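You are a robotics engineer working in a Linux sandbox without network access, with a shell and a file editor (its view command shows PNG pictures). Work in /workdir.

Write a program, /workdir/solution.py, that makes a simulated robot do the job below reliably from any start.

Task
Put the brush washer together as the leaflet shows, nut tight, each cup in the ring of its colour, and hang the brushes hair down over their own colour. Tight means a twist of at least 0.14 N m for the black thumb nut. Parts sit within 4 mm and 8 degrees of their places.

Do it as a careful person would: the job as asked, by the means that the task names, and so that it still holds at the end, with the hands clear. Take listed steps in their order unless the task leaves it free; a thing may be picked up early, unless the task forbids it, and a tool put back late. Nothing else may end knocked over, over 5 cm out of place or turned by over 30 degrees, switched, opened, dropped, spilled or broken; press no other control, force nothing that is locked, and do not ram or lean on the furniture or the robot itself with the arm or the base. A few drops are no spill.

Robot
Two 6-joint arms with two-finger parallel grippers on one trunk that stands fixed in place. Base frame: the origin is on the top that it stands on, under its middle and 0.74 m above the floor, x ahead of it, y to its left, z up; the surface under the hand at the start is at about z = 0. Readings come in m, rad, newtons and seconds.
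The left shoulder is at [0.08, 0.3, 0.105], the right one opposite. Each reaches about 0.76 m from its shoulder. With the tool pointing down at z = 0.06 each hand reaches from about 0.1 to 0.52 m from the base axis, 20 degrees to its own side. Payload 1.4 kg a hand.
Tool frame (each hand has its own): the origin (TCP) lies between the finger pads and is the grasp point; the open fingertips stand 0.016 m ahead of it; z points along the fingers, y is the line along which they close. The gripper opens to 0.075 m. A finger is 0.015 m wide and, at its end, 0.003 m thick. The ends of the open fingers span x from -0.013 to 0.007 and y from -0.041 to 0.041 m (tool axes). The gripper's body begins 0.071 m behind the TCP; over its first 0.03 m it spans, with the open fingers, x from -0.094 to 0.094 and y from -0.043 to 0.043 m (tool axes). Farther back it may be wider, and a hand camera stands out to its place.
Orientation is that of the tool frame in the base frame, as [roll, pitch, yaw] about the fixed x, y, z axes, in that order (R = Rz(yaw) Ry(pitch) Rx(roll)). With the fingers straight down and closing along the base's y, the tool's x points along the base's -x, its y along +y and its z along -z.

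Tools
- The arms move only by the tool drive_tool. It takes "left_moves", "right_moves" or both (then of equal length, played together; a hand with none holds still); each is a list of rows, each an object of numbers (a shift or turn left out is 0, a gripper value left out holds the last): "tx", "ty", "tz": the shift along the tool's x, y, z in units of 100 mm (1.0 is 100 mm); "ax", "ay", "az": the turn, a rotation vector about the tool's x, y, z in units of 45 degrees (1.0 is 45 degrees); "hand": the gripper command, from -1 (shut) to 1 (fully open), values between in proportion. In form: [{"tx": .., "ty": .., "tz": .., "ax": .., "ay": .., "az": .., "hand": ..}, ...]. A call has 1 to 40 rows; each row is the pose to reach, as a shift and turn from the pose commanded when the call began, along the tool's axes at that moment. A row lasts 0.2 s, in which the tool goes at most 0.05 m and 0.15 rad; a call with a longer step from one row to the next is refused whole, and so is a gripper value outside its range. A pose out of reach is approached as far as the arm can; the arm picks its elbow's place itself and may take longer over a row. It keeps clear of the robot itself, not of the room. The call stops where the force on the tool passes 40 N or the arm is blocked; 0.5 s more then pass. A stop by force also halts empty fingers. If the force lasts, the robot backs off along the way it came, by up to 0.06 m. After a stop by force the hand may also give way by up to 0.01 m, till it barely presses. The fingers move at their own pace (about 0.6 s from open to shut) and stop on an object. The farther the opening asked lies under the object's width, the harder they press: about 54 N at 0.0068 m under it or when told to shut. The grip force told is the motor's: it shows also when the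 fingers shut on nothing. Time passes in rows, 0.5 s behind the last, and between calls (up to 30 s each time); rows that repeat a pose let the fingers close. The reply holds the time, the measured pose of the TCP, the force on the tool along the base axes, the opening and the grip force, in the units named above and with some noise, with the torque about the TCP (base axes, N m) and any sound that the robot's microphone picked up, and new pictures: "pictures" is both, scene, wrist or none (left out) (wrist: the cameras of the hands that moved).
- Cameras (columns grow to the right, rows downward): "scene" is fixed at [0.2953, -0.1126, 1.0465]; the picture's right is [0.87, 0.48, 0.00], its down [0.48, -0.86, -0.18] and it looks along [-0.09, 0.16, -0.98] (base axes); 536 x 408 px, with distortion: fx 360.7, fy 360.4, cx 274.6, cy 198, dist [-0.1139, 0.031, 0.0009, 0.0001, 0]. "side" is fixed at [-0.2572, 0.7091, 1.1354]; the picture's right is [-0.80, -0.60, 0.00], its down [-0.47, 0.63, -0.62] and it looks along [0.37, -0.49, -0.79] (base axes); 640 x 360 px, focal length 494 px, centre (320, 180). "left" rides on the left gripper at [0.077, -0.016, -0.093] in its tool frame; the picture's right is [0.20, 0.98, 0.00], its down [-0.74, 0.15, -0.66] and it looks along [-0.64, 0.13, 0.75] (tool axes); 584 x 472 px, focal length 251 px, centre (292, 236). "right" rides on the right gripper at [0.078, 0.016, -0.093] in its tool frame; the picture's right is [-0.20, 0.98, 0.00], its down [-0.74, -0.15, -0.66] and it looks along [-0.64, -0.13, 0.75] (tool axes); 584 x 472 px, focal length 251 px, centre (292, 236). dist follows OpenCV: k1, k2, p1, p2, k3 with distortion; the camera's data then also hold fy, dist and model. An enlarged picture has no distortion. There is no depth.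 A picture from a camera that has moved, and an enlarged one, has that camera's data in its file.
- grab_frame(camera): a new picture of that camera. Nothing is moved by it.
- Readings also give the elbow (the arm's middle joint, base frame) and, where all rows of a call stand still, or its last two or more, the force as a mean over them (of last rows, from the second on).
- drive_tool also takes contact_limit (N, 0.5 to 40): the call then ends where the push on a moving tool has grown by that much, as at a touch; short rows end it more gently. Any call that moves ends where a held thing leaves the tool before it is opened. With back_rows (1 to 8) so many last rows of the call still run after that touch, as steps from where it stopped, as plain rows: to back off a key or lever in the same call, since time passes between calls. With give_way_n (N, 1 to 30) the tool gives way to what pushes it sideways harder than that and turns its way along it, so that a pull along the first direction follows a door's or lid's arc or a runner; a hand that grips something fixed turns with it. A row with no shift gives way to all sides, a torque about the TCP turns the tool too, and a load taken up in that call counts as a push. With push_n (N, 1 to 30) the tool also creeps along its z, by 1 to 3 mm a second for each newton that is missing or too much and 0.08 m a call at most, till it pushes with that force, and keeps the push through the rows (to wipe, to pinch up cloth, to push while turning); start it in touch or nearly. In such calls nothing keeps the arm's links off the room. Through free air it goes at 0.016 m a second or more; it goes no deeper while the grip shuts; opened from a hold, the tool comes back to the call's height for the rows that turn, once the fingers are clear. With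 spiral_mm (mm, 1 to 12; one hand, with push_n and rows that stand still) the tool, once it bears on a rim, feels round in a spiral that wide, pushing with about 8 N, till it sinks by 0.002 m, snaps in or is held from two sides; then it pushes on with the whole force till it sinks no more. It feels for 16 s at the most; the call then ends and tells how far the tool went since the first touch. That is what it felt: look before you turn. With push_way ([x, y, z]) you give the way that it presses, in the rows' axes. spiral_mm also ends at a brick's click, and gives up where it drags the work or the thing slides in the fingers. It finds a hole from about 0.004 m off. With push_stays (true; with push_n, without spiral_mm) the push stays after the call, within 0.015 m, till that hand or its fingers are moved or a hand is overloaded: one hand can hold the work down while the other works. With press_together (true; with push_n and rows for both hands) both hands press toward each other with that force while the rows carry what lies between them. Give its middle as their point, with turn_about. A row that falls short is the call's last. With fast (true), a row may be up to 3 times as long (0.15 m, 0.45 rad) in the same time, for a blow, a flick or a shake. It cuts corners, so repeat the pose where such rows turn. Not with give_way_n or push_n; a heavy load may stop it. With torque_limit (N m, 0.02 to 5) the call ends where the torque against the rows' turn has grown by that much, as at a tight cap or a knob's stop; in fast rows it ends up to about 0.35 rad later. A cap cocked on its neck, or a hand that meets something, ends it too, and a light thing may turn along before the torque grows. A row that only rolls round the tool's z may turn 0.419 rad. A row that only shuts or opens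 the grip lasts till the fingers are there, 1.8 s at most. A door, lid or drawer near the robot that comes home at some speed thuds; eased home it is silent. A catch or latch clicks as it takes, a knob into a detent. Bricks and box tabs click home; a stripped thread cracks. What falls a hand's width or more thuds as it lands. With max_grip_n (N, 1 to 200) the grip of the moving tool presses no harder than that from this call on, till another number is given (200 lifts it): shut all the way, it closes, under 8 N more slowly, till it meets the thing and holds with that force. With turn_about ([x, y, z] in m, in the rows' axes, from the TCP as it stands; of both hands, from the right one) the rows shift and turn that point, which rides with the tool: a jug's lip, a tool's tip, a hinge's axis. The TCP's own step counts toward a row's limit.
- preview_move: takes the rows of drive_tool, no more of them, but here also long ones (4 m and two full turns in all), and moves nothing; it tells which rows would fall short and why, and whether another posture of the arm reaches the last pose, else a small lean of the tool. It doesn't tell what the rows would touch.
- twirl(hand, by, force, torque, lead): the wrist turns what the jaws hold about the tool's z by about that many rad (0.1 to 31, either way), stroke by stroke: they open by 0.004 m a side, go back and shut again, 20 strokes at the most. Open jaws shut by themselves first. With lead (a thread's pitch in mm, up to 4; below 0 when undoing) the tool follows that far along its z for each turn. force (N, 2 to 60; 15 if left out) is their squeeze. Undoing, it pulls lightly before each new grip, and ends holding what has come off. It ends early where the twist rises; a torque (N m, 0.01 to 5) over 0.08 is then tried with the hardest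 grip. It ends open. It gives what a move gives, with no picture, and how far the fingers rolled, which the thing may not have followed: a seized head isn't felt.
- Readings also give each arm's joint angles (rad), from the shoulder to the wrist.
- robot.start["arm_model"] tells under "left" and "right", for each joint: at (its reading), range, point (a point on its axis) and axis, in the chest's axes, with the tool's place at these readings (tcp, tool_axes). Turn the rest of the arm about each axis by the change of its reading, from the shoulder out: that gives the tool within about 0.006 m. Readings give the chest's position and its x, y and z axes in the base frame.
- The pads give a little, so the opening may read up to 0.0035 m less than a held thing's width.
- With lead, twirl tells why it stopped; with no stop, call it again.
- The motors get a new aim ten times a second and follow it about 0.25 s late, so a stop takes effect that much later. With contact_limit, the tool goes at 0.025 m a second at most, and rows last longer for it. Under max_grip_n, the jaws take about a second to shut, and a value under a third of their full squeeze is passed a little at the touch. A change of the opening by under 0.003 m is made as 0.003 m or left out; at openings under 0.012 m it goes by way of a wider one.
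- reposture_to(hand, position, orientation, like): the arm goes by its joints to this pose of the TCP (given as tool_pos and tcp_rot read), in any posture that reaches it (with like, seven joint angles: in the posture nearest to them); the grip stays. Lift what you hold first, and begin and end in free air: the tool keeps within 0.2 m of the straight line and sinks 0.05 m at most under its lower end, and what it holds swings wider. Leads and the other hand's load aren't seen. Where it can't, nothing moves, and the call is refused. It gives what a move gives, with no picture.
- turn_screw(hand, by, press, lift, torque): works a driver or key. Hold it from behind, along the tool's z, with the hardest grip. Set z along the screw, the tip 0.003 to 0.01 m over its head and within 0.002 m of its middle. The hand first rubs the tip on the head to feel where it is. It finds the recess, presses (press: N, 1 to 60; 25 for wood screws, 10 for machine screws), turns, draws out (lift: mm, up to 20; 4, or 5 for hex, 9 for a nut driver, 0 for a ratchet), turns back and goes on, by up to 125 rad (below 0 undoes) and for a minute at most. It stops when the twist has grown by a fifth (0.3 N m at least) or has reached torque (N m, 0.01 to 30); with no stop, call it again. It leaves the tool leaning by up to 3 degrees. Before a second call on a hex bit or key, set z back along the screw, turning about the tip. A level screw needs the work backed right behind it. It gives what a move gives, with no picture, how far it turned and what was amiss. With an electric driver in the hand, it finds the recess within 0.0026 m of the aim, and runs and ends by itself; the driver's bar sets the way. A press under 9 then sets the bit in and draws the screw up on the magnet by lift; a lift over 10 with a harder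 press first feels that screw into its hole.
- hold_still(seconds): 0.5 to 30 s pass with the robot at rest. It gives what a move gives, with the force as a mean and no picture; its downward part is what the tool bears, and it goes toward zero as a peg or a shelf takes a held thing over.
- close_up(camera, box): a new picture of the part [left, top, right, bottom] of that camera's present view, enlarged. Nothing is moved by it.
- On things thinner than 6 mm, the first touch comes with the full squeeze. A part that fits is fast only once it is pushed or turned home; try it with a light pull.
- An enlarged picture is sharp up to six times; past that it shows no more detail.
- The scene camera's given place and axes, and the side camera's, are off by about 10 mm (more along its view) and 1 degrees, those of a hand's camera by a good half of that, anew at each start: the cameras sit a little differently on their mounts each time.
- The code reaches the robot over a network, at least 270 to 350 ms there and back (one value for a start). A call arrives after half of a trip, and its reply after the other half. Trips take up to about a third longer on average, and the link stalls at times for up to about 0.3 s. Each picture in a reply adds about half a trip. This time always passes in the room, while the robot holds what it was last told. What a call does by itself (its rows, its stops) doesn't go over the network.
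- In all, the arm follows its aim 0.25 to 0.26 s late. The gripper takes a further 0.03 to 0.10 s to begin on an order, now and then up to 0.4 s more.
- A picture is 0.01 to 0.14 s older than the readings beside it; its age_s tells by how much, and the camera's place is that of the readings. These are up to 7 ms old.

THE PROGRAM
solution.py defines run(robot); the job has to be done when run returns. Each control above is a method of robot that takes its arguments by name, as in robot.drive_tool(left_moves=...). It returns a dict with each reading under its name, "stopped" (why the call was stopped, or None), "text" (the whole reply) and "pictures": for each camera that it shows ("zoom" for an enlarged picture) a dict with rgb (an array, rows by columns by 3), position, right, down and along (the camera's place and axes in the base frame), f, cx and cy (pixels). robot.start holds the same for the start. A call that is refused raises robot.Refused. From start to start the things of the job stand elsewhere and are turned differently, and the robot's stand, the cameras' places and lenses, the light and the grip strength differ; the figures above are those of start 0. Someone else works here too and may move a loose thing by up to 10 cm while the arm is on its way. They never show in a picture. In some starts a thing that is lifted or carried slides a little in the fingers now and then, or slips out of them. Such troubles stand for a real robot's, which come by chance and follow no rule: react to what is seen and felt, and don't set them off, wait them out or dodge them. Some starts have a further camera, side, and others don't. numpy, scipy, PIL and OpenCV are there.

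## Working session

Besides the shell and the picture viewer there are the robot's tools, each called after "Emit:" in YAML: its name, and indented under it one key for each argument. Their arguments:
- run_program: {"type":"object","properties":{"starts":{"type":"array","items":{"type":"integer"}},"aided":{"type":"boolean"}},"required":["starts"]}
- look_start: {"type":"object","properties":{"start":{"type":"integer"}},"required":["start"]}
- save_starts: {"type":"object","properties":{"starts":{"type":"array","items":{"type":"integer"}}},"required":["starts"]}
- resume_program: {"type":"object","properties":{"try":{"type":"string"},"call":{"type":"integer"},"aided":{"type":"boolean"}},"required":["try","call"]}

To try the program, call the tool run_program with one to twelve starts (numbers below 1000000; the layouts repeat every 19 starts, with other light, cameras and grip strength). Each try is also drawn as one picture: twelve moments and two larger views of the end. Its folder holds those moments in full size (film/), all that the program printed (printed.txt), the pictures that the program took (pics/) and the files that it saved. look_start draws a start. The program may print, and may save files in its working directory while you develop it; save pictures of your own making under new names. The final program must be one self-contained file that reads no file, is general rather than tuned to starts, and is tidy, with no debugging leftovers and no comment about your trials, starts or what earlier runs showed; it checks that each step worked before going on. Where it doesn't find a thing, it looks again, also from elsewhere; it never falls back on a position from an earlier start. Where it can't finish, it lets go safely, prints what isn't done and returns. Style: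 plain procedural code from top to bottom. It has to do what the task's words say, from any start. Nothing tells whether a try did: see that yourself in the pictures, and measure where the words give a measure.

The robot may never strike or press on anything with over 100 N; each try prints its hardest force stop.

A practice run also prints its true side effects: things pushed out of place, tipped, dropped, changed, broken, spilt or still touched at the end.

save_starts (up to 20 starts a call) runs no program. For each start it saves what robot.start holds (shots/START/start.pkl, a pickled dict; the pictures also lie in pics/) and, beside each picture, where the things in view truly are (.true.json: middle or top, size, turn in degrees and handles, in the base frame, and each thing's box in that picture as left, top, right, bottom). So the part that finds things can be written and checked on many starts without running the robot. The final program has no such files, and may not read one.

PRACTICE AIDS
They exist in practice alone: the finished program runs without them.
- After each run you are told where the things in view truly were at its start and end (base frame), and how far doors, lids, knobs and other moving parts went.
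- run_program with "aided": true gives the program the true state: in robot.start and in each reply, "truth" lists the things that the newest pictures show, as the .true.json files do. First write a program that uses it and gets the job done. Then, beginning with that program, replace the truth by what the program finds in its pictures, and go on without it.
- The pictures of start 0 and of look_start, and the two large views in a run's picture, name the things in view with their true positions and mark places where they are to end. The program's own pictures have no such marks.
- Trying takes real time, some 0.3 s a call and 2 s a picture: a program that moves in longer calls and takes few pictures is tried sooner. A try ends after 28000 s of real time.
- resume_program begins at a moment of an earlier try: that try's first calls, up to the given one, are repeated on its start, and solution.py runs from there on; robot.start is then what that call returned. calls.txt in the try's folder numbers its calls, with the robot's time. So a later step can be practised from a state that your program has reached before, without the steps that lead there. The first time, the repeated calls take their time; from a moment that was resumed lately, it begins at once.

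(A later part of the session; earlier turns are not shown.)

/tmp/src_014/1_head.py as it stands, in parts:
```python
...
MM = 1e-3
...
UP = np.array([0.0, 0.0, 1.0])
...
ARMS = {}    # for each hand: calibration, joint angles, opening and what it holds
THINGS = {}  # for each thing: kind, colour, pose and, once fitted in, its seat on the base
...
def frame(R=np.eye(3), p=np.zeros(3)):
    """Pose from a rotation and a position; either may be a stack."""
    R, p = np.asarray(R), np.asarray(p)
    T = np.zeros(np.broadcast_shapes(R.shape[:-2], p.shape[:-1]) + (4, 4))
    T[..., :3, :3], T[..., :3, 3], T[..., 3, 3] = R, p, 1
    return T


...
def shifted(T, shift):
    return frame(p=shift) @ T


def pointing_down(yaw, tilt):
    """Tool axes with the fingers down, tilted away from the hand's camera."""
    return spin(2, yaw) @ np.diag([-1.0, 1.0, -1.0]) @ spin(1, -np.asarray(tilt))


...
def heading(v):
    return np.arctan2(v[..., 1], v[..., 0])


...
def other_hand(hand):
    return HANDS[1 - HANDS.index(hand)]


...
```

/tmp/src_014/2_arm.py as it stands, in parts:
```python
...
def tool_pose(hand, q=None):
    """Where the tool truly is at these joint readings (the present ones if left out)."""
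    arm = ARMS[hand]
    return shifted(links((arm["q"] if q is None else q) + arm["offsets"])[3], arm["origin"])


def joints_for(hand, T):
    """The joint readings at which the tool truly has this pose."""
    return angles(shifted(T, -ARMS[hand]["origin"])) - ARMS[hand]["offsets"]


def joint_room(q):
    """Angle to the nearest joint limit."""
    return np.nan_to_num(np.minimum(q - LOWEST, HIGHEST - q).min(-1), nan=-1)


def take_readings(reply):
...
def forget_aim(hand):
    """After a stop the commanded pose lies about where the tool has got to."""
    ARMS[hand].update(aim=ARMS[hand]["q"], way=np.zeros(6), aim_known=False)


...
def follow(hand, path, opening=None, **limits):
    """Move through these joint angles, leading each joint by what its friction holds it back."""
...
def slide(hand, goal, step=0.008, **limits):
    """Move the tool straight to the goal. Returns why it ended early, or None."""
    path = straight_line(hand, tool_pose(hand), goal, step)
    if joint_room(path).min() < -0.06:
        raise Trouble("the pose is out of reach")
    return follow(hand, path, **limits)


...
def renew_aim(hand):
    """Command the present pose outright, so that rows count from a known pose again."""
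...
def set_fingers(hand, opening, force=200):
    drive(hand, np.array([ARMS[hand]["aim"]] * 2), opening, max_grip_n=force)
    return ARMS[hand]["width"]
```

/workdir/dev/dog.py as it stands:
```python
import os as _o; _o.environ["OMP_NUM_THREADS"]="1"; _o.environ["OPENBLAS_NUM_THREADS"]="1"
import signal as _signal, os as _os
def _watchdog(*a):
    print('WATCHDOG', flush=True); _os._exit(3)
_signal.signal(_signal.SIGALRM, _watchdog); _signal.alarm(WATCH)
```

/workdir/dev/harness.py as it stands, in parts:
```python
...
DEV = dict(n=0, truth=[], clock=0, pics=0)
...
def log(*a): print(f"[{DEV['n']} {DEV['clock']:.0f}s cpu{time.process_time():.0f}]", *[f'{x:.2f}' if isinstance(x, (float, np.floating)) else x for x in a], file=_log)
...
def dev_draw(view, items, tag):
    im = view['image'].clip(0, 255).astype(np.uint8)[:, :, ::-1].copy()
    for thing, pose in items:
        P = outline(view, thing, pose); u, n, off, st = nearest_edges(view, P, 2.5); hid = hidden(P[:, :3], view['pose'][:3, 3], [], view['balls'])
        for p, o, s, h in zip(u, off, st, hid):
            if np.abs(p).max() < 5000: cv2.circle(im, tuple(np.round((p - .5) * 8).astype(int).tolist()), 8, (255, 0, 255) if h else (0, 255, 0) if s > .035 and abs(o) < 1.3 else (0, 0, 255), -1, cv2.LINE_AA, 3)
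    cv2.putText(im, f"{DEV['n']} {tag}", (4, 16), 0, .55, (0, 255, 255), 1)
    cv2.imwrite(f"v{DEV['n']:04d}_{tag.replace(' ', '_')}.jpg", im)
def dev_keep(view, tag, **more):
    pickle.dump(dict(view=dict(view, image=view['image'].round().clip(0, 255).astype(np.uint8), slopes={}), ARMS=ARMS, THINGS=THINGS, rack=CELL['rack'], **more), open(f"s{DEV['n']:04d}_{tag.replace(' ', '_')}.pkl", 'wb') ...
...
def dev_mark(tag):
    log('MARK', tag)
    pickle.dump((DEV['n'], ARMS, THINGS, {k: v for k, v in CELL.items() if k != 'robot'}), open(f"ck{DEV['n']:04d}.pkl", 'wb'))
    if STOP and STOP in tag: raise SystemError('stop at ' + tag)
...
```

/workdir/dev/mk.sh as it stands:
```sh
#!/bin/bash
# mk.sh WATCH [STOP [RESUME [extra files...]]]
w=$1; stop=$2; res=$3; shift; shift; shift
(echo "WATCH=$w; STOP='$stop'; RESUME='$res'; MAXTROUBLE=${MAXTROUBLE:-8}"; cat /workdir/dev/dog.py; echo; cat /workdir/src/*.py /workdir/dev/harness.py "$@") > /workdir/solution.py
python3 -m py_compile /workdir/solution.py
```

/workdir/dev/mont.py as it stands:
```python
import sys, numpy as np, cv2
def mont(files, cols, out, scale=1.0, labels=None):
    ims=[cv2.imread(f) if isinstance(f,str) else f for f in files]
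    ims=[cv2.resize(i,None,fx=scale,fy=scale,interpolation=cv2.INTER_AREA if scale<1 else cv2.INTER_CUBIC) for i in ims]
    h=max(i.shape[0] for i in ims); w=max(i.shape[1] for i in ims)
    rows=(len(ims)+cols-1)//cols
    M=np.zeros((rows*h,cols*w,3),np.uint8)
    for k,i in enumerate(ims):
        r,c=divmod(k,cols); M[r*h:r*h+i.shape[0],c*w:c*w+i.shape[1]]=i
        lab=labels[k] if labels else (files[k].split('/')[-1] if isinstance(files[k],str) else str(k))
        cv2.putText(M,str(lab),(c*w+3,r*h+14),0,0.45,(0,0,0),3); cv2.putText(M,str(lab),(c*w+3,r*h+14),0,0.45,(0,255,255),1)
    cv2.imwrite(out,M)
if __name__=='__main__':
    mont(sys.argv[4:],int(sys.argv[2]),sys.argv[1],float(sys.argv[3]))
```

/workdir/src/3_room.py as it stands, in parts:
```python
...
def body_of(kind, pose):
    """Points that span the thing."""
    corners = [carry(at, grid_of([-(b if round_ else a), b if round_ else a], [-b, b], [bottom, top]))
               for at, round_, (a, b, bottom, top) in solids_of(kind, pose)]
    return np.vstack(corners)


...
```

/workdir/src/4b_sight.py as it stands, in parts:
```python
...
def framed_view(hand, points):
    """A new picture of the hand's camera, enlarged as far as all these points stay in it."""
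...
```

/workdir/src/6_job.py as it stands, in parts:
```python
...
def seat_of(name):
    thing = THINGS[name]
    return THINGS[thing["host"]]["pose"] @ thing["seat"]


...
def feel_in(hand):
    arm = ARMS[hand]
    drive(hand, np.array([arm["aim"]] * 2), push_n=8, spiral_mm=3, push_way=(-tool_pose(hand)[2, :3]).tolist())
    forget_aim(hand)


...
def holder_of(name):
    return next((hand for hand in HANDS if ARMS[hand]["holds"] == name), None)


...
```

```bash
cd /workdir/runs; for s in 0 1 6; do echo == $s; grep -v "solve\|fingers [lr]" 015_start$s/log.txt | cut -c1-170; done
```

```text
== 0
[13 10s cpu13] survey missing []
[30 68s cpu18] align [12.3 14.1 -0.1  0.1 -0.  -0.2]
[46 107s cpu23] align [-2.1  7.2 -0.1  0.  -0.   1.9]
[46 107s cpu23] MARK begin post
[49 115s cpu28] seen post 0.79 moved [-80.   -8.4   0.3] [ -0.  127.7   0.1] err[-118.3   92.1    0.7] tilt90
[49 115s cpu28] TROUBLE post the post has been moved
[49 115s cpu28] MARK begin post
[49 115s cpu28] TROUBLE post no hand can take the post
[49 115s cpu28] MARK begin post
[49 115s cpu28] TROUBLE post no hand can take the post
[49 115s cpu28] MARK begin post
[49 115s cpu28] TROUBLE post no hand can take the post
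[49 115s cpu28] MARK begin post
[49 115s cpu28] TROUBLE post no hand can take the post
[49 115s cpu28] END too many troubles
[49 115s cpu28] finished
== 1
[13 10s cpu13] survey missing []
[30 72s cpu18] align [-1.6  9.4 -0.1  0.1 -0.  -0.7]
[46 114s cpu23] align [-5.6  3.9 -0.2  0.1 -0.   2.4]
[46 114s cpu23] MARK begin post
[49 125s cpu28] TROUBLE post the post is not where it was
[49 125s cpu28] MARK begin post
[54 146s cpu34] TROUBLE post the post is not where it was
[54 146s cpu34] MARK begin post
[59 166s cpu40] TROUBLE post the post is not where it was
[59 166s cpu40] MARK begin post
[63 187s cpu41] seen post 0.89 moved [0.  2.1 0.9] [0.  0.3 0. ] err[-2.  -1.   1.5] tilt90
[66 193s cpu41] gripped post 17.30 [-0.4 -0.1  1.  -0.1  0.2  0.2]
[68 195s cpu41] held post 1 0.87 [-0.4 -0.1 -0.3 -0.6  0.4 -1.1] rel[-0.8  0.   1.6] tilt90 mytilt 90.11
[68 195s cpu41] MARK holding post
[70 209s cpu42] watcher 32 0.82 [ 0.5  0.4  1.5  1.1  0.8 -1.3]
[72 216s cpu42] seen base 0.88 moved [-1.1 -0.3 -0.6] [ 0.   0.1 -0.4] err[-3.7 -1.3 -0.7] tilt0
[73 216s cpu42] watched 0.88 [-0.6 -0.5 -1.5  0.7 -0.1  0.6]
[73 216s cpu42] held post 2 0.73 [-0.   0.1 -1.7  0.2  0.1 -0.1] rel[ 0.8 -1.2 -0.1] tilt1 mytilt 0.77
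[73 216s cpu42] over post [ 0.7  0.8 -9.9  0.8  0.1 -0.6]
[79 224s cpu42] seen base 0.89 moved [-0.4 -0.8 -0.5] [ 0.   0.1 -0. ] err[-4.1 -2.1 -1.2] tilt0
[80 224s cpu43] watched 0.87 [-0.2  0.4 -1.1  0.6 -0.2  0.7]
[80 224s cpu43] held post 2 0.71 [-0.2 -0.  -0.3  0.2 -0.   0.1] rel[ 1.2 -0.9 -0.1] tilt1 mytilt 0.54
[80 224s cpu43] over post [-0.2  0.7  0.1  0.   0.5 -0. ]
[81 227s cpu43] lowered post 16.00 [ 1.8 -0.1 16.2] [0.9 0.  1.1]
[82 229s cpu43] lowered post -3.00 [ 0.4 -0.6 -0.7] [ 1.2 -1.1  0.3]
[85 233s cpu43] seen base 0.89 moved [-0.2 -0.5 -0.2] [0.1 0.3 0.5] err[-4.2 -2.6 -1.3] tilt0
[86 233s cpu43] watched 0.84 [ 0.   1.  -0.8  0.4 -0.4  0.2]
[86 233s cpu43] checked post 2 0.68 [-0.1 -0.3  0.3  0.7] rel[ 0.7 -0.5  0.3] tilt0
[86 233s cpu43] MARK begin hanger
[90 250s cpu44] seen hanger 0.95 moved [0.4 4.7 0.4] [-0.  -0.2 -0. ] err[-0.4  0.2  0.4] tilt0
[93 258s cpu44] gripped hanger 34.20 [-1.   0.9 -0.4 -0.2  0.  -0.3]
[95 260s cpu44] held hanger 1 0.93 [ 1.4 -0.1 -0.4  0.1 -0.3  0.1] rel[3.1 0.6 2.2] tilt0 mytilt 0.13
[95 260s cpu44] MARK holding hanger
[96 267s cpu45] watcher 102 0.86 [ 0.8 -0.3  1.7  1.1  0.2  0.2]
[98 272s cpu45] seen base 0.95 moved [1.6 2.3 0.8] [-0.1 -0.  -0.2] err[-2.5 -0.3 -0.5] tilt0
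[99 272s cpu45] watched 0.96 [ 1.7  1.2  0.5  0.2 -0.1  0.3]
[99 272s cpu45] held hanger 2 0.76 [ 1.5  0.  -0.7  0.   0.4  0.3] rel[ 1.5  0.7 -0.6] tilt1 mytilt 0.84
[99 272s cpu45] checked post 2 0.66 [ 0.1 -0.  -0.6  1. ] rel[ 0.7  0.4 -0.6] tilt0
[99 272s cpu45] over hanger [ -1.3   2.7 -13.   -0.3  -0.8   0.6]
[101 275s cpu45] seen base 0.97 moved [0.6 0.3 0.6] [-0.1 -0.   0.2] err[-1.9  0.   0.1] tilt0
[102 275s cpu46] watched 0.96 [ 1.1  0.9 -0.2  0.3 -0.1  0.1]
[102 275s cpu46] held hanger 2 0.83 [-0.2  0.   0.2  0.  -0.  -0.1] rel[ 0.7  1.  -0.2] tilt1 mytilt 0.71
[102 275s cpu46] checked post 2 0.67 [ 0.1 -0.1  0.   0.4] rel[ 0.6  0.4 -0.6] tilt0
[102 275s cpu46] over hanger [ 1.3 -0.3  1.6 -0.4 -0.6  0.8]
[103 278s cpu46] lowered hanger 24.00 [-0.8  1.  22.2] [ 1.  -1.   0.2]
[104 279s cpu46] lowered hanger 8.00 [-0.5  0.2 18.2] [ 0.5 -1.7  5.5]
[105 285s cpu46]   stop left stopped in row 2 (left hand): it sank and bears again, or is held from two sides; the commanded pose is now the measured one F [ 0.3 -0.4 -0.
[105 285s cpu46] felt hanger [ 0.1  0.2 -0.1]
[106 286s cpu46] lowered hanger -3.00 [ 0.6 -1.6 -0.4] [-0.3  2.2  0.6]
[109 290s cpu46] seen base 0.94 moved [-1.  -0.5 -0.3] [-0.  -0.  -0.3] err[-2.9 -0.4 -0.2] tilt0
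[110 290s cpu46] watched 0.95 [ 2.4  1.1 -0.   0.3 -0.1  0.3]
[110 290s cpu46] checked hanger 2 0.86 [ 0.2 -0.   0.1  0.6] rel[ 1.2  0.8 -0.4] tilt0
[110 290s cpu46] MARK begin nut
[114 302s cpu47] seen nut 0.81 moved [0.6 3.2 0.2] [-0.  0.  0.] err[-1.9 -0.1  0.2] tilt0
[119 311s cpu47] gripped nut 26.90 [ 1.1 -0.6  0.7  0.1  0.4 -0.5]
[121 313s cpu47] held nut 1 0.71 [-0.6  0.   0.4 -0.   0.2  0. ] rel[0.9 1.8 0.8] tilt1 mytilt 0.53
[121 313s cpu47] MARK holding nut
[124 326s cpu47] watcher 76 0.59 [ 1.5 -0.5  2.1  0.9 -0.6  0.9]
[126 332s cpu48] seen base 0.98 moved [-1.6  0.2  0. ] [ 0.1  0.  -0.1] err[-4.5 -0.2 -0.2] tilt0
[127 332s cpu48] watched 0.94 [ 3.8  1.4  1.2  0.1 -0.1  0.1]
[127 332s cpu48] held nut 2 0.56 [-1.6 -0.3  1.9 -0.2 -0.6 -0. ] rel[1.2 2.5 1.1] tilt1 mytilt 1.65
[127 332s cpu48] checked hanger 2 0.88 [0.2 0.2 0.5 0.1] rel[ 1.2  0.9 -0.1] tilt0
[127 332s cpu48] over nut [ -0.9   3.2 -14.2  -0.7   1.5   0.3]
[131 338s cpu49] seen base 0.95 moved [ 1.1 -0.3  0.5] [ 0.1 -0.   0.1] err[-3.4 -0.5  0.3] tilt0
[132 338s cpu49] watched 0.93 [ 2.9  1.6  0.7  0.1 -0.1 -0. ]
[132 338s cpu49] held nut 2 0.51 [-0.9 -0.1  0.9 -0.1  2.   0. ] rel[0.8 2.6 2. ] tilt2 mytilt 2.20
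[132 338s cpu49] checked hanger 2 0.87 [-0.2  0.1  0.1 -0. ] rel[ 1.   0.9 -0. ] tilt0
[132 338s cpu49] over nut [-0.3  0.9 -0.1  2.1 -0.6 -0.3]
[134 341s cpu50] seen base 0.94 moved [0.8 1.  0.2] [ 0.  -0.   0.3] err[-2.6  0.5  0.5] tilt0
[135 341s cpu50] watched 0.93 [ 2.3  0.6  0.5  0.  -0.1 -0.3]
[135 341s cpu50] held nut 2 0.51 [-0.3  0.1  0.2 -0.   1.5  0. ] rel[1.5 2.6 1.9] tilt1 mytilt 1.41
[135 341s cpu50] checked hanger 2 0.87 [ 0.1  0.2 -0.1 -0. ] rel[ 1.1  1.1 -0.1] tilt0
[135 341s cpu50] over nut [-0.6 -1.4  1.   1.4 -0.1  0.5]
[135 341s cpu50] MARK nut over stud
[135 341s cpu50] END nut
[135 341s cpu50] finished
== 6
[13 10s cpu15] survey missing []
[29 67s cpu19] align [-5.6 -3.7 -0.  -0.1 -0.1 -0.3]
[45 109s cpu23] align [ 3.2  1.9  0.1 -0.1 -0.1  0.5]
[45 109s cpu23] MARK begin post
[47 120s cpu24] seen post 0.79 moved [ 1.2 13.9 -0.4] [-0.  0. -0.] err[ 0.3 11.2 -0.1] tilt90
[50 126s cpu24] gripped post 17.40 [ 2.2 -0.7  2.7  0.2  0.6  0.1]
[52 128s cpu24] held post 1 0.87 [ 1.4 -0.4  9.6  0.2  0.2 -0.8] rel[ 1.2  3.  -0.7] tilt89 mytilt 89.33
[52 128s cpu30] relay post 0.06 [438.1 355.    8. ] -88.00
[55 144s cpu31] laid post [-1.  -3.3  1.3  0.4 -0.2 -0. ]
[59 148s cpu37] seen post 0.78 moved [-68.1 -68.4   0. ] [ 0.4 70.1 -0.2] err[-133.8  -29.1   -1.4] tilt90
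[59 148s cpu37] MARK begin post
[59 148s cpu37] TROUBLE post no hand can take the post
[59 148s cpu37] MARK begin post
[59 148s cpu37] TROUBLE post no hand can take the post
[59 148s cpu37] MARK begin post
[59 148s cpu37] TROUBLE post no hand can take the post
[59 148s cpu37] MARK begin post
[59 148s cpu37] TROUBLE post no hand can take the post
[59 148s cpu37] MARK begin post
[59 148s cpu37] TROUBLE post no hand can take the post
[59 148s cpu37] END too many troubles
[59 148s cpu37] finished
```

```bash
cd /workdir/runs; grep -v "solve\|fingers [lr]" 015_start3/log.txt | cut -c1-170 | grep -v "watched\|seen base"; cd ..; python3 dev/mont.py view/a.png 3 0.85 runs/015_start0/v0049_seen_post.jpg runs/015_start1/v0049_trouble.jpg runs/015_start1/v0054_trouble.jpg runs/015_start1/v0063_seen_post.jpg runs/015_start6/v0047_seen_post.jpg runs/015_start6/v0059_seen_post.jpg
```

```text
[13 10s cpu14] survey missing []
[29 67s cpu19] align [-9.8  1.9 -0.  -0.  -0.  -0.6]
[45 107s cpu23] align [-0.8  5.8  0.  -0.  -0.   1.6]
[45 107s cpu23] MARK begin post
[47 116s cpu24] seen post 0.88 moved [-2.4  2.6  1.4] [-0.1 -0.2 -0.1] err[-2.4 -1.4  1.8] tilt90
[50 122s cpu24] gripped post 17.10 [ 0.3  0.4 -0.2 -0.   0.2  0. ]
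[52 124s cpu24] held post 1 0.98 [-1.  -0.3 -0.9  0.2  0.  -0.7] rel[-0.3  1.3  1.6] tilt90 mytilt 90.21
[52 124s cpu24] MARK holding post
[53 133s cpu25] watcher 124 0.66 [ 1.4  0.6  1.   1.2 -0.6  1.3]
[56 141s cpu25] held post 2 0.88 [ 0.1  0.1 -1.4  0.2  0.2 -1.4] rel[ 0.3 -0.3 -0.8] tilt0 mytilt 0.96
[56 141s cpu25] over post [ -0.8  -0.9 -10.2   0.3   0.9   1.6]
[63 149s cpu26] held post 2 0.80 [-0.2  0.1 -0.1  0.1  0.1  0.4] rel[ 0.5 -0.6 -0.5] tilt0 mytilt 0.57
[63 149s cpu26] over post [-1.   0.7  2.5  0.3  0.5 -0.6]
[64 152s cpu26] lowered post 16.00 [-0.9 -1.1 14.9] [-0.6 -0.6 -0.1]
[65 153s cpu26] lowered post -3.00 [-0.7 -0.9 -1.1] [-1.1 -0.1  2.6]
[69 157s cpu26] checked post 2 0.74 [ 0.  -0.   0.6  0.7] rel[ 0.6 -0.5  0.6] tilt0
[69 157s cpu26] MARK begin hanger
[73 173s cpu27] seen hanger 0.94 moved [-0.5  2.5  1.2] [-0.1 -0.4 -0.5] err[ 2.2 -1.7  1.2] tilt0
[78 182s cpu27] gripped hanger 33.90 [ 0.9  0.1  0.3  0.1 -0.2  0.1]
[80 184s cpu27] held hanger 1 0.97 [-0.7 -0.4 -0.1  0.1 -0.3  0.3] rel[5.  0.3 1.7] tilt1 mytilt 0.93
[80 184s cpu27] MARK holding hanger
[82 193s cpu27] watcher 104 0.79 [ 0.5  0.6  1.1  1.2  0.9 -1.3]
[85 200s cpu28] held hanger 2 0.75 [ 0.1  0.  -0.   0.  -0.   0.1] rel[-0.  -0.5  0.2] tilt1 mytilt 1.35
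[85 200s cpu28] checked post 2 0.86 [ 0.2  0.3 -0.1  1.2] rel[ 0.5  0.3 -0.1] tilt0
[85 200s cpu28] over hanger [ -3.2  -6.3 -11.2  -0.4   1.3   1.1]
[90 205s cpu28] held hanger 2 0.75 [ 0.5 -0.  -0.2  0.2 -0.   0.2] rel[0.4 0.4 0.4] tilt0 mytilt 0.35
[90 205s cpu28] checked post 2 0.87 [ 0.  -0.2  0.   0. ] rel[ 0.4  0.3 -0.1] tilt0
[90 205s cpu28] over hanger [-0.1 -0.1  0.5  0.1  0.3  0. ]
[91 209s cpu28] lowered hanger 24.00 [-1.2  0.7 24.2] [ 0.  -1.4  0.3]
[92 210s cpu28] lowered hanger 8.00 [-0.8  0.9  9.4] [0.7 0.5 1.1]
[93 212s cpu28] lowered hanger -3.00 [ 0.7  0.6 -0.3] [-2.1  1.1  2.1]
[97 216s cpu29] checked hanger 2 0.81 [-0.6 -0.2 -0.   0.4] rel[ 0.   0.3 -0.1] tilt0
[97 216s cpu29] MARK begin nut
[102 235s cpu29] seen nut 0.83 moved [-3.1 -0.8 -0. ] [ 0.  0. -0.] err[-7.7 -5.6 -0. ] tilt0
[105 242s cpu29] gripped nut 26.90 [ 0.5 -1.4  0.4 -0.   0.2 -0.1]
[107 244s cpu29] held nut 1 0.66 [ 1.9  0.4 -1.5  0.   1.2 -0. ] rel[-9.1 -5.9 -3.5] tilt1 mytilt 0.89
[107 244s cpu35] relay nut 0.07 [260. -90.   0.] 0.00
[111 265s cpu35] laid nut [ 0.2  0.4  0.2 -0.3 -0.1  0. ]
[114 268s cpu35] seen nut 0.79 moved [0.5 2.8 0. ] [ 0. -0. -0.] err[-7.9 -4.2 -0.2] tilt0
[114 268s cpu36] MARK begin nut
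[119 286s cpu36] TROUBLE nut the nut is not where it was
[119 286s cpu36] MARK begin nut
[126 310s cpu37] TROUBLE nut the nut is not where it was
[126 310s cpu37] MARK begin nut
[132 332s cpu38] seen nut 0.79 moved [5.3 0.4 0. ] [-0. -0. -0.] err[ 1.  -1.5  0. ] tilt0
[141 346s cpu39] TROUBLE nut the fingers met something on their way down to the nut
[141 346s cpu39] MARK begin nut
[145 354s cpu39] seen nut 0.77 moved [-7.  -5.1  0.1] [-0.  0.  0.] err[-6.  -6.6  0.1] tilt0
[154 369s cpu39] TROUBLE nut the fingers met something on their way down to the nut
[154 369s cpu39] MARK begin nut
[158 374s cpu40] seen nut 0.71 moved [-3.1  0.7  0.1] [-0.  0.  0.] err[-9.1 -5.9  0.2] tilt0
[167 389s cpu40] TROUBLE nut the fingers met something on their way down to the nut
[167 389s cpu40] END too many troubles
[167 389s cpu40] finished
```

View /workdir/view/a.png

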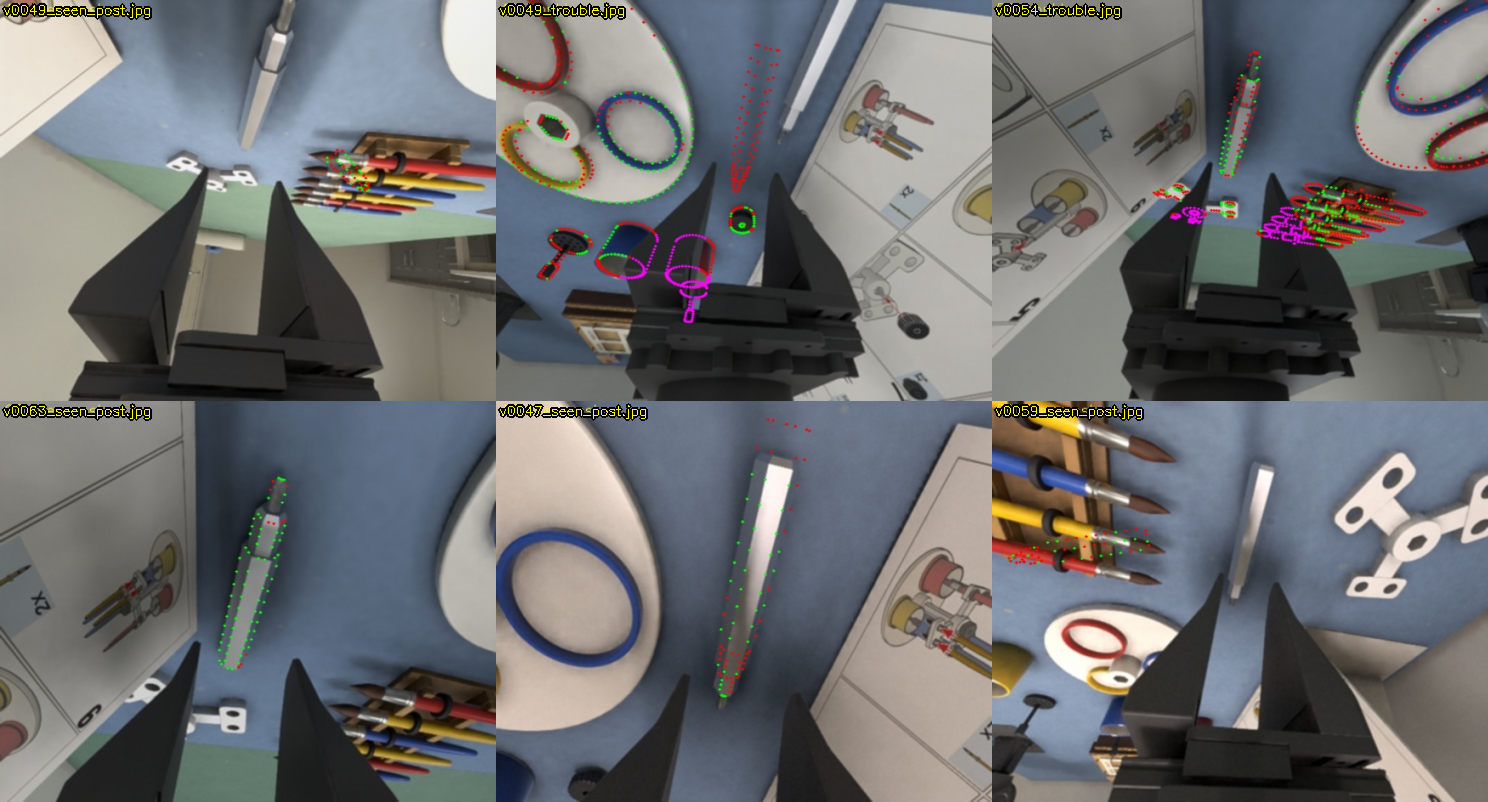

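```bash
cd /workdir; cat > /tmp/nut.py <<'EOF'
def tell(tag, hand):
    w = other_hand(hand); v = framed_view(w, body_of('hanger', THINGS['hanger']['pose'])); dev_draw(v, [], tag)
    T = {t['name']: t for t in DEV['truth']}
    b = np.array(T['brush washer base']['centre']); n = T.get('black thumb nut')
    log(tag, 'nut', n and (np.array(n['centre']) - b * [1, 1, 0]) / MM, n and n['yaw'], n and n['tilt'], 'base', b / MM, T['brush washer base']['yaw'], 'tool', (tool_pose(hand)[:3, 3] - THINGS['base']['pose'][:3, 3]) / MM, 'roll', ARMS[hand]['q'][5], 'w', ARMS[hand]['width'] / MM)
def resumed(robot):
    hand = holder_of('nut'); arm = ARMS[hand]
    tell('start', hand)
    tool = tool_pose(hand); held = tool @ arm['grip']
    goal = shifted(tool, seat_of('nut')[:3, 3] - held[:3, 3])
    for h in (0, -3, -6):
        slide(hand, shifted(goal, h * MM * UP), 0.003); log('F', np.array(DEV['reply'][hand + '_ft_force'])); tell(f'down{h}', hand)
    for k in range(9):
        r = take_readings(robot.twirl(hand=hand, by=3.0 if k < 2 else 12.5, force=15, torque=0.2, lead=1.0)); forget_aim(hand)
        log(r['stopped'], r['text'][:400].split('\n')[:3]); tell(f'twirl{k}', hand)
EOF
dev/mk.sh 900 "" "015_start1" /tmp/nut.py
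```

```text
(no output)
```

Emit:
resume_program:
  try: "015_start1"
  call: 135
  aided: true

```text
start 1: the program ran to its end; ended at 705 s after 25 calls; force stops 0; side effects: none; picture: runs/016_start1/film.png
truly, at the start (base frame, m): brush washer base middle [0.29, 0.099, 0.018], turned -94.0 degrees; blue rinsing cup middle [0.316, -0.062, 0.023], turned -96.0 degrees; rinsing grid middle [0.104, -0.088, 0.027], turned -24.0 degrees; blue ringed brush middle [0.309, 0.304, 0.022], turned -99.0 degrees; blue ringed brush middle [0.323, 0.396, 0.022], turned -99.0 degrees; red rinsing cup middle [0.393, -0.068, 0.023], turned -90.0 degrees; rinsing grid middle [0.232, -0.087, 0.027], turned 57.0 degrees; red ringed brush middle [0.299, 0.243, 0.022], turned -99.0 degrees; red ringed brush middle [0.318, 0.366, 0.022], turned -99.0 degrees; yellow rinsing cup middle [0.102, 0.072, 0.023], turned -96.0 degrees; rinsing grid middle [0.4, -0.187, 0.027], turned -147.0 degrees; yellow ringed brush middle [0.304, 0.274, 0.022], turned -99.0 degrees; yellow ringed brush middle [0.313, 0.335, 0.022], turned -99.0 degrees; hexagonal post middle [0.427, 0.115, 0.008], turned 91.0 degrees; three-armed hanger middle [0.503, 0.334, 0.01], turned 95.0 degrees; black thumb nut middle [0.444, 0.009, 0.008], turned -129.0 degrees
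truly, at the end (base frame, m): brush washer base middle [0.29, 0.099, 0.018], turned -94.0 degrees; blue rinsing cup middle [0.316, -0.062, 0.023], turned -96.0 degrees; rinsing grid middle [0.104, -0.088, 0.027], turned -24.0 degrees; blue ringed brush middle [0.309, 0.304, 0.022], turned -99.0 degrees; blue ringed brush middle [0.323, 0.396, 0.022], turned -99.0 degrees; red rinsing cup middle [0.393, -0.068, 0.023], turned -90.0 degrees; rinsing grid middle [0.232, -0.087, 0.027], turned 57.0 degrees; red ringed brush middle [0.299, 0.243, 0.022], turned -99.0 degrees; red ringed brush middle [0.318, 0.366, 0.022], turned -99.0 degrees; yellow rinsing cup middle [0.102, 0.072, 0.023], turned -96.0 degrees; rinsing grid middle [0.4, -0.187, 0.027], turned -147.0 degrees; yellow ringed brush middle [0.304, 0.274, 0.022], turned -99.0 degrees; yellow ringed brush middle [0.313, 0.335, 0.022], turned -99.0 degrees; hexagonal post middle [0.29, 0.099, 0.075], turned 25.0 degrees; three-armed hanger middle [0.289, 0.104, 0.116], turned 18.0 degrees; black thumb nut middle [0.29, 0.099, 0.134], turned 9.0 degrees
```

```bash
cd /workdir/runs/016_start1; cut -c1-420 log.txt; grep -A22 "twirl" replies.txt | tail -24 | cut -c1-400
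```

```text
[0 0s cpu1] resume /workdir/runs/015_start1/ck0135.pkl 9.72
[136 0s cpu1] start nut [ -1.  -3. 148.] 49.00 1 base [290.  99.  18.] -94.00 tool [  0.4  -2.3 155.9] roll 0.99 w 26.90
[137 344s cpu1] F [-0.6 -0.4 -0.3]
[138 344s cpu1] down0 nut [ -1.  -2. 146.] 49.00 1 base [290.  99.  18.] -94.00 tool [  0.5  -0.7 153.3] roll 1.00 w 26.90
[139 346s cpu1] F [ 1.4 -1.2  4.5]
[140 346s cpu1] down-3 nut [  0.  -1. 146.] 49.00 1 base [290.  99.  18.] -94.00 tool [  2.2  -0.5 152.7] roll 1.00 w 26.90
[141 348s cpu1] F [ 2.1 -1.6  7.6]
[142 348s cpu1] down-6 nut [  0.  -1. 146.] 49.00 1 base [290.  99.  18.] -94.00 tool [  0.9  -0.9 152.6] roll 0.99 w 26.90
[143 403s cpu1] None ['clock: 402.7', 'left_tool_pos: [0.2857, 0.0924, 0.1512]', 'left_tcp_rot: [3.124, 0.063, 1.466]']
[144 403s cpu1] twirl0 nut [  0.   0. 140.] -119.00 0 base [290.  99.  18.] -94.00 tool [  1.5   5.5 148.9] roll 0.84 w 75.00
[145 436s cpu1] None ['clock: 435.9', 'left_tool_pos: [0.2887, 0.0907, 0.1548]', 'left_tcp_rot: [3.129, 0.077, 1.611]']
[146 436s cpu1] twirl1 nut [  0.   0. 139.] 74.00 0 base [290.  99.  18.] -94.00 tool [  4.2   3.7 152.5] roll 0.72 w 64.00
[147 499s cpu1] None ['clock: 498.7', 'left_tool_pos: [0.2929, 0.0926, 0.1464]', 'left_tcp_rot: [3.082, 0.051, 0.782]']
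[148 499s cpu1] twirl2 nut [  0.   0. 138.] -151.00 0 base [290.  99.  18.] -94.00 tool [  9.    5.6 142.2] roll 1.51 w 74.90
[149 567s cpu1] None ['clock: 566.6', 'left_tool_pos: [0.287, 0.0891, 0.1498]', 'left_tcp_rot: [3.065, 0.017, 0.298]']
[150 567s cpu1] twirl3 nut [  0.   0. 136.] -33.00 0 base [290.  99.  18.] -94.00 tool [  3.2   2.2 144.2] roll 1.99 w 42.20
[151 632s cpu1] the twist at the wrist rose to the torque asked for ['clock: 631.6', 'left_tool_pos: [0.2881, 0.0906, 0.1454]', 'left_tcp_rot: [-3.103, 0.08, 1.918]']
[152 632s cpu1] twirl4 nut [  0.   0. 134.] 9.00 0 base [290.  99.  18.] -94.00 tool [  3.2   2.9 143.8] roll 0.46 w 42.00
[153 647s cpu1] the twist at the wrist rose to the torque asked for ['clock: 647.2', 'left_tool_pos: [0.2863, 0.0884, 0.1463]', 'left_tcp_rot: [3.126, 0.112, 1.248]']
[154 647s cpu1] twirl5 nut [  0.   0. 134.] 8.00 0 base [290.  99.  18.] -94.00 tool [  2.1   1.4 143.2] roll 1.06 w 42.30
[155 668s cpu1] the twist at the wrist rose to the torque asked for ['clock: 667.8', 'left_tool_pos: [0.2856, 0.0885, 0.1483]', 'left_tcp_rot: [3.074, 0.089, 0.794]']
[156 668s cpu1] twirl6 nut [  0.   1. 134.] 9.00 0 base [290.  99.  18.] -94.00 tool [  1.7   1.7 143.9] roll 1.49 w 42.10
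[157 690s cpu1] the twist at the wrist rose to the torque asked for ['clock: 690.3', 'left_tool_pos: [0.2867, 0.0918, 0.1456]', 'left_tcp_rot: [-3.061, -0.082, -2.566]']
[158 690s cpu1] twirl7 nut [  0.   1. 134.] 11.00 0 base [290.  99.  18.] -94.00 tool [ -0.1   1.  142.7] roll -1.14 w 42.10
[159 704s cpu1] the twist at the wrist rose to the torque asked for ['clock: 704.4', 'left_tool_pos: [0.2852, 0.0915, 0.1448]', 'left_tcp_rot: [-3.037, -0.058, -2.93]']
[160 704s cpu1] twirl8 nut [  0.   0. 134.] 9.00 0 base [290.  99.  18.] -94.00 tool [ -1.4   1.2 142.8] roll -0.80 w 42.30
[160 704s cpu1] finished
--
159 twirl {'hand': 'left', 'by': 12.5, 'force': 15, 'torque': 0.2, 'lead': 1.0} 
 clock: 704.4
left_tool_pos: [0.2852, 0.0915, 0.1448]
left_tcp_rot: [-3.037, -0.058, -2.93]
left_ft_force: [1.2, -1.7, -0.1]
left_mean force: [0.88, -0.49, 0.39]
left_moment: [-0.02, 0.02, -0.03]
left_width: 0.0423
left_finger_force: 0.1
left_joint angles: [0.583, 0.206, 0.0, 1.534, 1.367, 1.457, 0.798]
left_elbow: [0.122, 0.2591, 0.3642]
right_tool_pos: [0.1296, -0.0446, 0.2072]
right_tcp_rot: [2.777, 0.813, -2.866]
right_ft_force: [0.4, 0.0, -0.3]
right_mean force: [-0.07, -0.01, -0.13]
right_moment: [0.03, 0.0, -0.01]
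right_width: 0.075
right_finger_force: 0.2
right_joint angles: [1.536, -0.534, 0.0, 2.063, 0.906, 2.136, 0.887]
right_elbow: [0.0559, -0.414, 0.3319]
chest position: [0.0, -0.0001, 0.1051]
chest axes: [[1.0, 0.0, 0.0], [0.0, 1.0, 0.0], [0.0, 0.0, 1.0]]
fingers rolled: 0.157
```

```bash
cd /workdir/runs/016_start1; python3 - <<'EOF'
import json
for l in open('truth.txt'):
    n,T=json.loads(l)
    print(n,[(t['name'].split()[-1],t['centre'],t['yaw'],t['tilt'],t.get('handles')) for t in T if t['name'].split()[-1] in('post','hanger')])
print([t for t in T if 'nut' in t['name'] or 'hanger' in t['name']])
EOF
grep "fingers rolled\|twirl\|stop\|sound" replies.txt | cut -c1-200; cat printed.txt; ls; cd /workdir; python3 dev/mont.py view/a.png 3 0.8 runs/016_start1/v*start.jpg runs/016_start1/v*down-6.jpg runs/016_start1/v*twirl[0348].jpg
```

```text
136 [('post', [0.29, 0.099, 0.075], 26.0, 0, None), ('hanger', [0.288, 0.103, 0.116], 28.0, 0, [[0.29, 0.099, 0.12]])]
137 [('post', [0.29, 0.1, 0.075], 26.0, 0, None), ('hanger', [0.288, 0.104, 0.116], 28.0, 0, [[0.291, 0.1, 0.12]])]
138 [('post', [0.29, 0.1, 0.075], 26.0, 0, None), ('hanger', [0.288, 0.104, 0.116], 28.0, 0, [[0.291, 0.1, 0.12]])]
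139 [('post', [0.291, 0.1, 0.075], 26.0, 1, None), ('hanger', [0.289, 0.104, 0.116], 28.0, 1, [[0.292, 0.101, 0.12]])]
140 [('post', [0.291, 0.1, 0.075], 26.0, 1, None), ('hanger', [0.289, 0.105, 0.116], 28.0, 1, [[0.292, 0.101, 0.12]])]
141 [('post', [0.291, 0.1, 0.075], 26.0, 1, None), ('hanger', [0.289, 0.105, 0.116], 28.0, 1, [[0.291, 0.101, 0.12]])]
142 [('post', [0.291, 0.1, 0.075], 26.0, 1, None), ('hanger', [0.289, 0.105, 0.116], 28.0, 1, [[0.291, 0.101, 0.12]])]
143 [('post', [0.29, 0.099, 0.075], 23.0, 0, None), ('hanger', [0.288, 0.103, 0.116], 24.0, 0, [[0.29, 0.099, 0.12]])]
144 [('post', [0.29, 0.099, 0.075], 23.0, 0, None), ('hanger', [0.288, 0.103, 0.116], 24.0, 0, [[0.29, 0.099, 0.12]])]
145 [('post', [0.29, 0.099, 0.075], 25.0, 0, None), ('hanger', [0.288, 0.103, 0.116], 25.0, 0, [[0.29, 0.099, 0.12]])]
146 [('post', [0.29, 0.099, 0.075], 25.0, 0, None), ('hanger', [0.288, 0.103, 0.116], 25.0, 0, [[0.29, 0.099, 0.12]])]
147 [('post', [0.29, 0.099, 0.075], 26.0, 0, None), ('hanger', [0.289, 0.104, 0.116], 25.0, 0, [[0.291, 0.1, 0.12]])]
148 [('post', [0.29, 0.099, 0.075], 26.0, 0, None), ('hanger', [0.289, 0.104, 0.116], 25.0, 0, [[0.291, 0.1, 0.12]])]
149 [('post', [0.29, 0.099, 0.075], 24.0, 0, None), ('hanger', [0.289, 0.104, 0.116], 18.0, 0, [[0.29, 0.099, 0.12]])]
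150 [('post', [0.29, 0.099, 0.075], 24.0, 0, None), ('hanger', [0.289, 0.104, 0.116], 18.0, 0, [[0.29, 0.099, 0.12]])]
151 [('post', [0.29, 0.099, 0.075], 25.0, 0, None), ('hanger', [0.289, 0.103, 0.116], 19.0, 0, [[0.29, 0.099, 0.12]])]
152 [('post', [0.29, 0.099, 0.075], 25.0, 0, None), ('hanger', [0.289, 0.103, 0.116], 19.0, 0, [[0.29, 0.099, 0.12]])]
153 [('post', [0.29, 0.099, 0.075], 23.0, 0, None), ('hanger', [0.289, 0.104, 0.116], 18.0, 0, [[0.29, 0.099, 0.12]])]
154 [('post', [0.29, 0.099, 0.075], 23.0, 0, None), ('hanger', [0.289, 0.104, 0.116], 18.0, 0, [[0.29, 0.099, 0.12]])]
155 [('post', [0.29, 0.1, 0.075], 25.0, 0, None), ('hanger', [0.289, 0.104, 0.116], 20.0, 0, [[0.29, 0.1, 0.12]])]
156 [('post', [0.29, 0.1, 0.075], 25.0, 0, None), ('hanger', [0.289, 0.104, 0.116], 20.0, 0, [[0.29, 0.1, 0.12]])]
157 [('post', [0.29, 0.1, 0.075], 27.0, 0, None), ('hanger', [0.289, 0.104, 0.116], 21.0, 0, [[0.29, 0.1, 0.12]])]
158 [('post', [0.29, 0.1, 0.075], 27.0, 0, None), ('hanger', [0.289, 0.104, 0.116], 21.0, 0, [[0.29, 0.1, 0.12]])]
159 [('post', [0.29, 0.099, 0.075], 25.0, 0, None), ('hanger', [0.289, 0.104, 0.116], 18.0, 0, [[0.29, 0.099, 0.12]])]
160 [('post', [0.29, 0.099, 0.075], 25.0, 0, None), ('hanger', [0.289, 0.104, 0.116], 18.0, 0, [[0.29, 0.099, 0.12]])]
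[{'name': 'three-armed hanger', 'centre': [0.289, 0.104, 0.116], 'size': [0.135, 0.117, 0.02], 'yaw': 18.0, 'tilt': 0, 'foot_top_z': [0.106, 0.126], 'handles': [[0.29, 0.099, 0.12]]}, {'name': 'black thumb nut', 'centre': [0.29, 0.099, 0.134], 'size': [0.028, 0.028, 0.016], 'yaw': 9.0, 'tilt': 0, 'foot_top_z': [0.126, 0.142]}]
143 twirl {'hand': 'left', 'by': 3.0, 'force': 15, 'torque': 0.2, 'lead': 1.0} 
fingers rolled: 3.002
145 twirl {'hand': 'left', 'by': 3.0, 'force': 15, 'torque': 0.2, 'lead': 1.0} 
fingers rolled: 3.002
147 twirl {'hand': 'left', 'by': 12.5, 'force': 15, 'torque': 0.2, 'lead': 1.0} 
fingers rolled: 10.297
149 twirl {'hand': 'left', 'by': 12.5, 'force': 15, 'torque': 0.2, 'lead': 1.0} 
fingers rolled: 10.577
151 twirl {'hand': 'left', 'by': 12.5, 'force': 15, 'torque': 0.2, 'lead': 1.0} 
fingers rolled: 11.38
stopped: the twist at the wrist rose to the torque asked for
153 twirl {'hand': 'left', 'by': 12.5, 'force': 15, 'torque': 0.2, 'lead': 1.0} 
fingers rolled: 0.663
stopped: the twist at the wrist rose to the torque asked for
155 twirl {'hand': 'left', 'by': 12.5, 'force': 15, 'torque': 0.2, 'lead': 1.0} 
fingers rolled: 0.14
stopped: the twist at the wrist rose to the torque asked for
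157 twirl {'hand': 'left', 'by': 12.5, 'force': 15, 'torque': 0.2, 'lead': 1.0} 
fingers rolled: 0.227
stopped: the twist at the wrist rose to the torque asked for
159 twirl {'hand': 'left', 'by': 12.5, 'force': 15, 'torque': 0.2, 'lead': 1.0} 
fingers rolled: 0.157
stopped: the twist at the wrist rose to the torque asked for
calls.txt
film
film.png
log.txt
pics
printed.txt
replies.txt
solution.py
truth.txt
v0136_start.jpg
v0138_down0.jpg
v0140_down-3.jpg
v0142_down-6.jpg
v0144_twirl0.jpg
v0146_twirl1.jpg
v0148_twirl2.jpg
v0150_twirl3.jpg
v0152_twirl4.jpg
v0154_twirl5.jpg
v0156_twirl6.jpg
v0158_twirl7.jpg
v0160_twirl8.jpg
```

View /workdir/view/a.png

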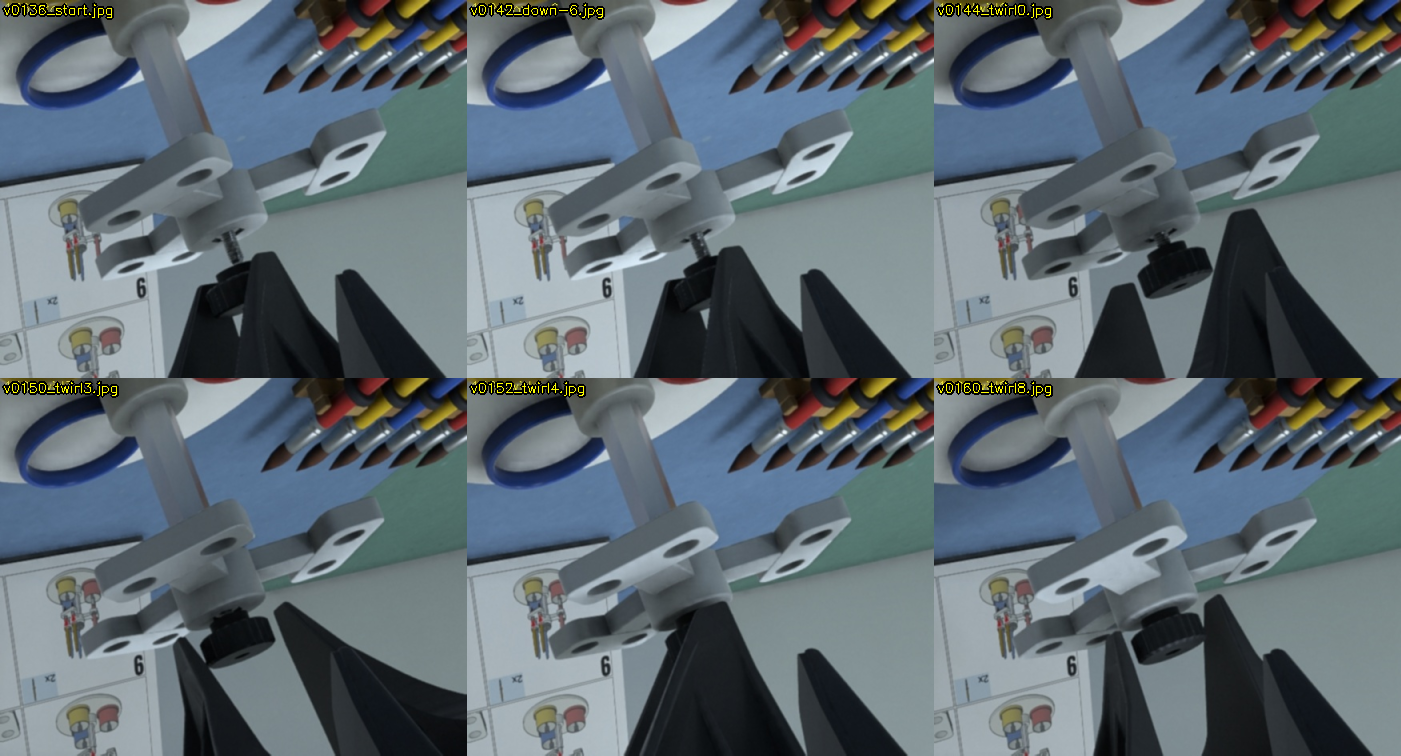

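```bash
cd /workdir; cat > /tmp/nut.py <<'EOF'
def tell(tag, hand):
    w = other_hand(hand); v = framed_view(w, body_of('hanger', THINGS['hanger']['pose'])); dev_draw(v, [], tag); dev_keep(v, tag, truth=DEV['truth'])
    T = {t['name']: t for t in DEV['truth']}
    b = np.array(T['brush washer base']['centre']); n = T.get('black thumb nut')
    log(tag, 'nut', n and (np.array(n['centre']) - b * [1, 1, 0]) / MM, n and n['yaw'], n and n['tilt'], 'post', T['hexagonal post']['yaw'], 'hanger', T['three-armed hanger']['yaw'], 'base', b / MM, T['brush washer base']['yaw'], 'tool', (tool_pose(hand)[:3, 3] - THINGS['base']['pose'][:3, 3]) / MM, 'roll', ARMS[hand]['q'][5], 'w', ARMS[hand]['width'] / MM)
def resumed(robot):
    hand = holder_of('nut'); arm = ARMS[hand]
    tool = tool_pose(hand); held = tool @ arm['grip']
    goal = shifted(tool, seat_of('nut')[:3, 3] - held[:3, 3])
    slide(hand, shifted(goal, -3 * MM * UP), 0.003); tell('down', hand)
    feel_in(hand); log(DEV['reply']['stopped']); tell('felt', hand)
    set_fingers(hand, 0.046); tell('open', hand)
    axis = THINGS['post']['pose'][:3, 3]
    def at(yaw, z): return frame(pointing_down(yaw, 0), [*axis[:2], z])
    yaws = heading(-tool[:3, 0]) + np.arange(-4, 4, 0.13)[::-1]
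    q = joints_for(hand, np.array([at(y, 0.15) for y in yaws])); ok = joint_room(q) > 0.05
    log('range', ''.join('x' if o else '.' for o in ok), q[ok][[0, -1]] * 10)
    k = np.argmin(np.abs(q[:, 5]) + 0.01 * np.abs(np.arange(len(q)) - 30)); yaws = yaws[k - 10:k + 11]
    z = 0.154
    renew_aim(hand)
    slide(hand, at(yaws[0], z)); tell('ready', hand)
    for k in range(20):
        path = joints_for(hand, np.array([at(y, z) for y in yaws]))
        set_fingers(hand, 0, 15); w = arm['width']
        stop = follow(hand, path[1:], torque_limit=0.1)
        log('stroke', k, stop, 'w', w / MM, 'F', np.array(DEV['reply'][hand + '_ft_force']), np.array(DEV['reply'][hand + '_moment']) * 10, 'tool', (tool_pose(hand)[:3, 3] - axis * [1, 1, 0]) / MM, arm['q'][5])
        set_fingers(hand, 0.044)
        if stop or k % 4 == 0: tell(f'stroke{k}', hand)
        z = max(z - 0.0004, 0.148)
        if stop: renew_aim(hand)
        now = np.argmin(np.abs(path[:, 5] - arm['q'][5]))
        follow(hand, path[:max(now, 1)][::-1])
        if stop and now < 18 and k > 8: break
    dev_mark('nut down')
    for tq in (0.1, 0.14, 0.2, 0.26, 0.33, 0.42, 0.55, 0.8):
        slide(hand, at(yaws[8], 0.148))
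        r = take_readings(robot.twirl(hand=hand, by=2, force=15, torque=tq)); forget_aim(hand)
        log(tq, r['stopped'], r['text'].split('\n')[-3:][1:]); tell(f'twirl{tq}', hand); renew_aim(hand)
EOF
dev/mk.sh 900 "" "015_start1" /tmp/nut.py
```

```text
(no output)
```

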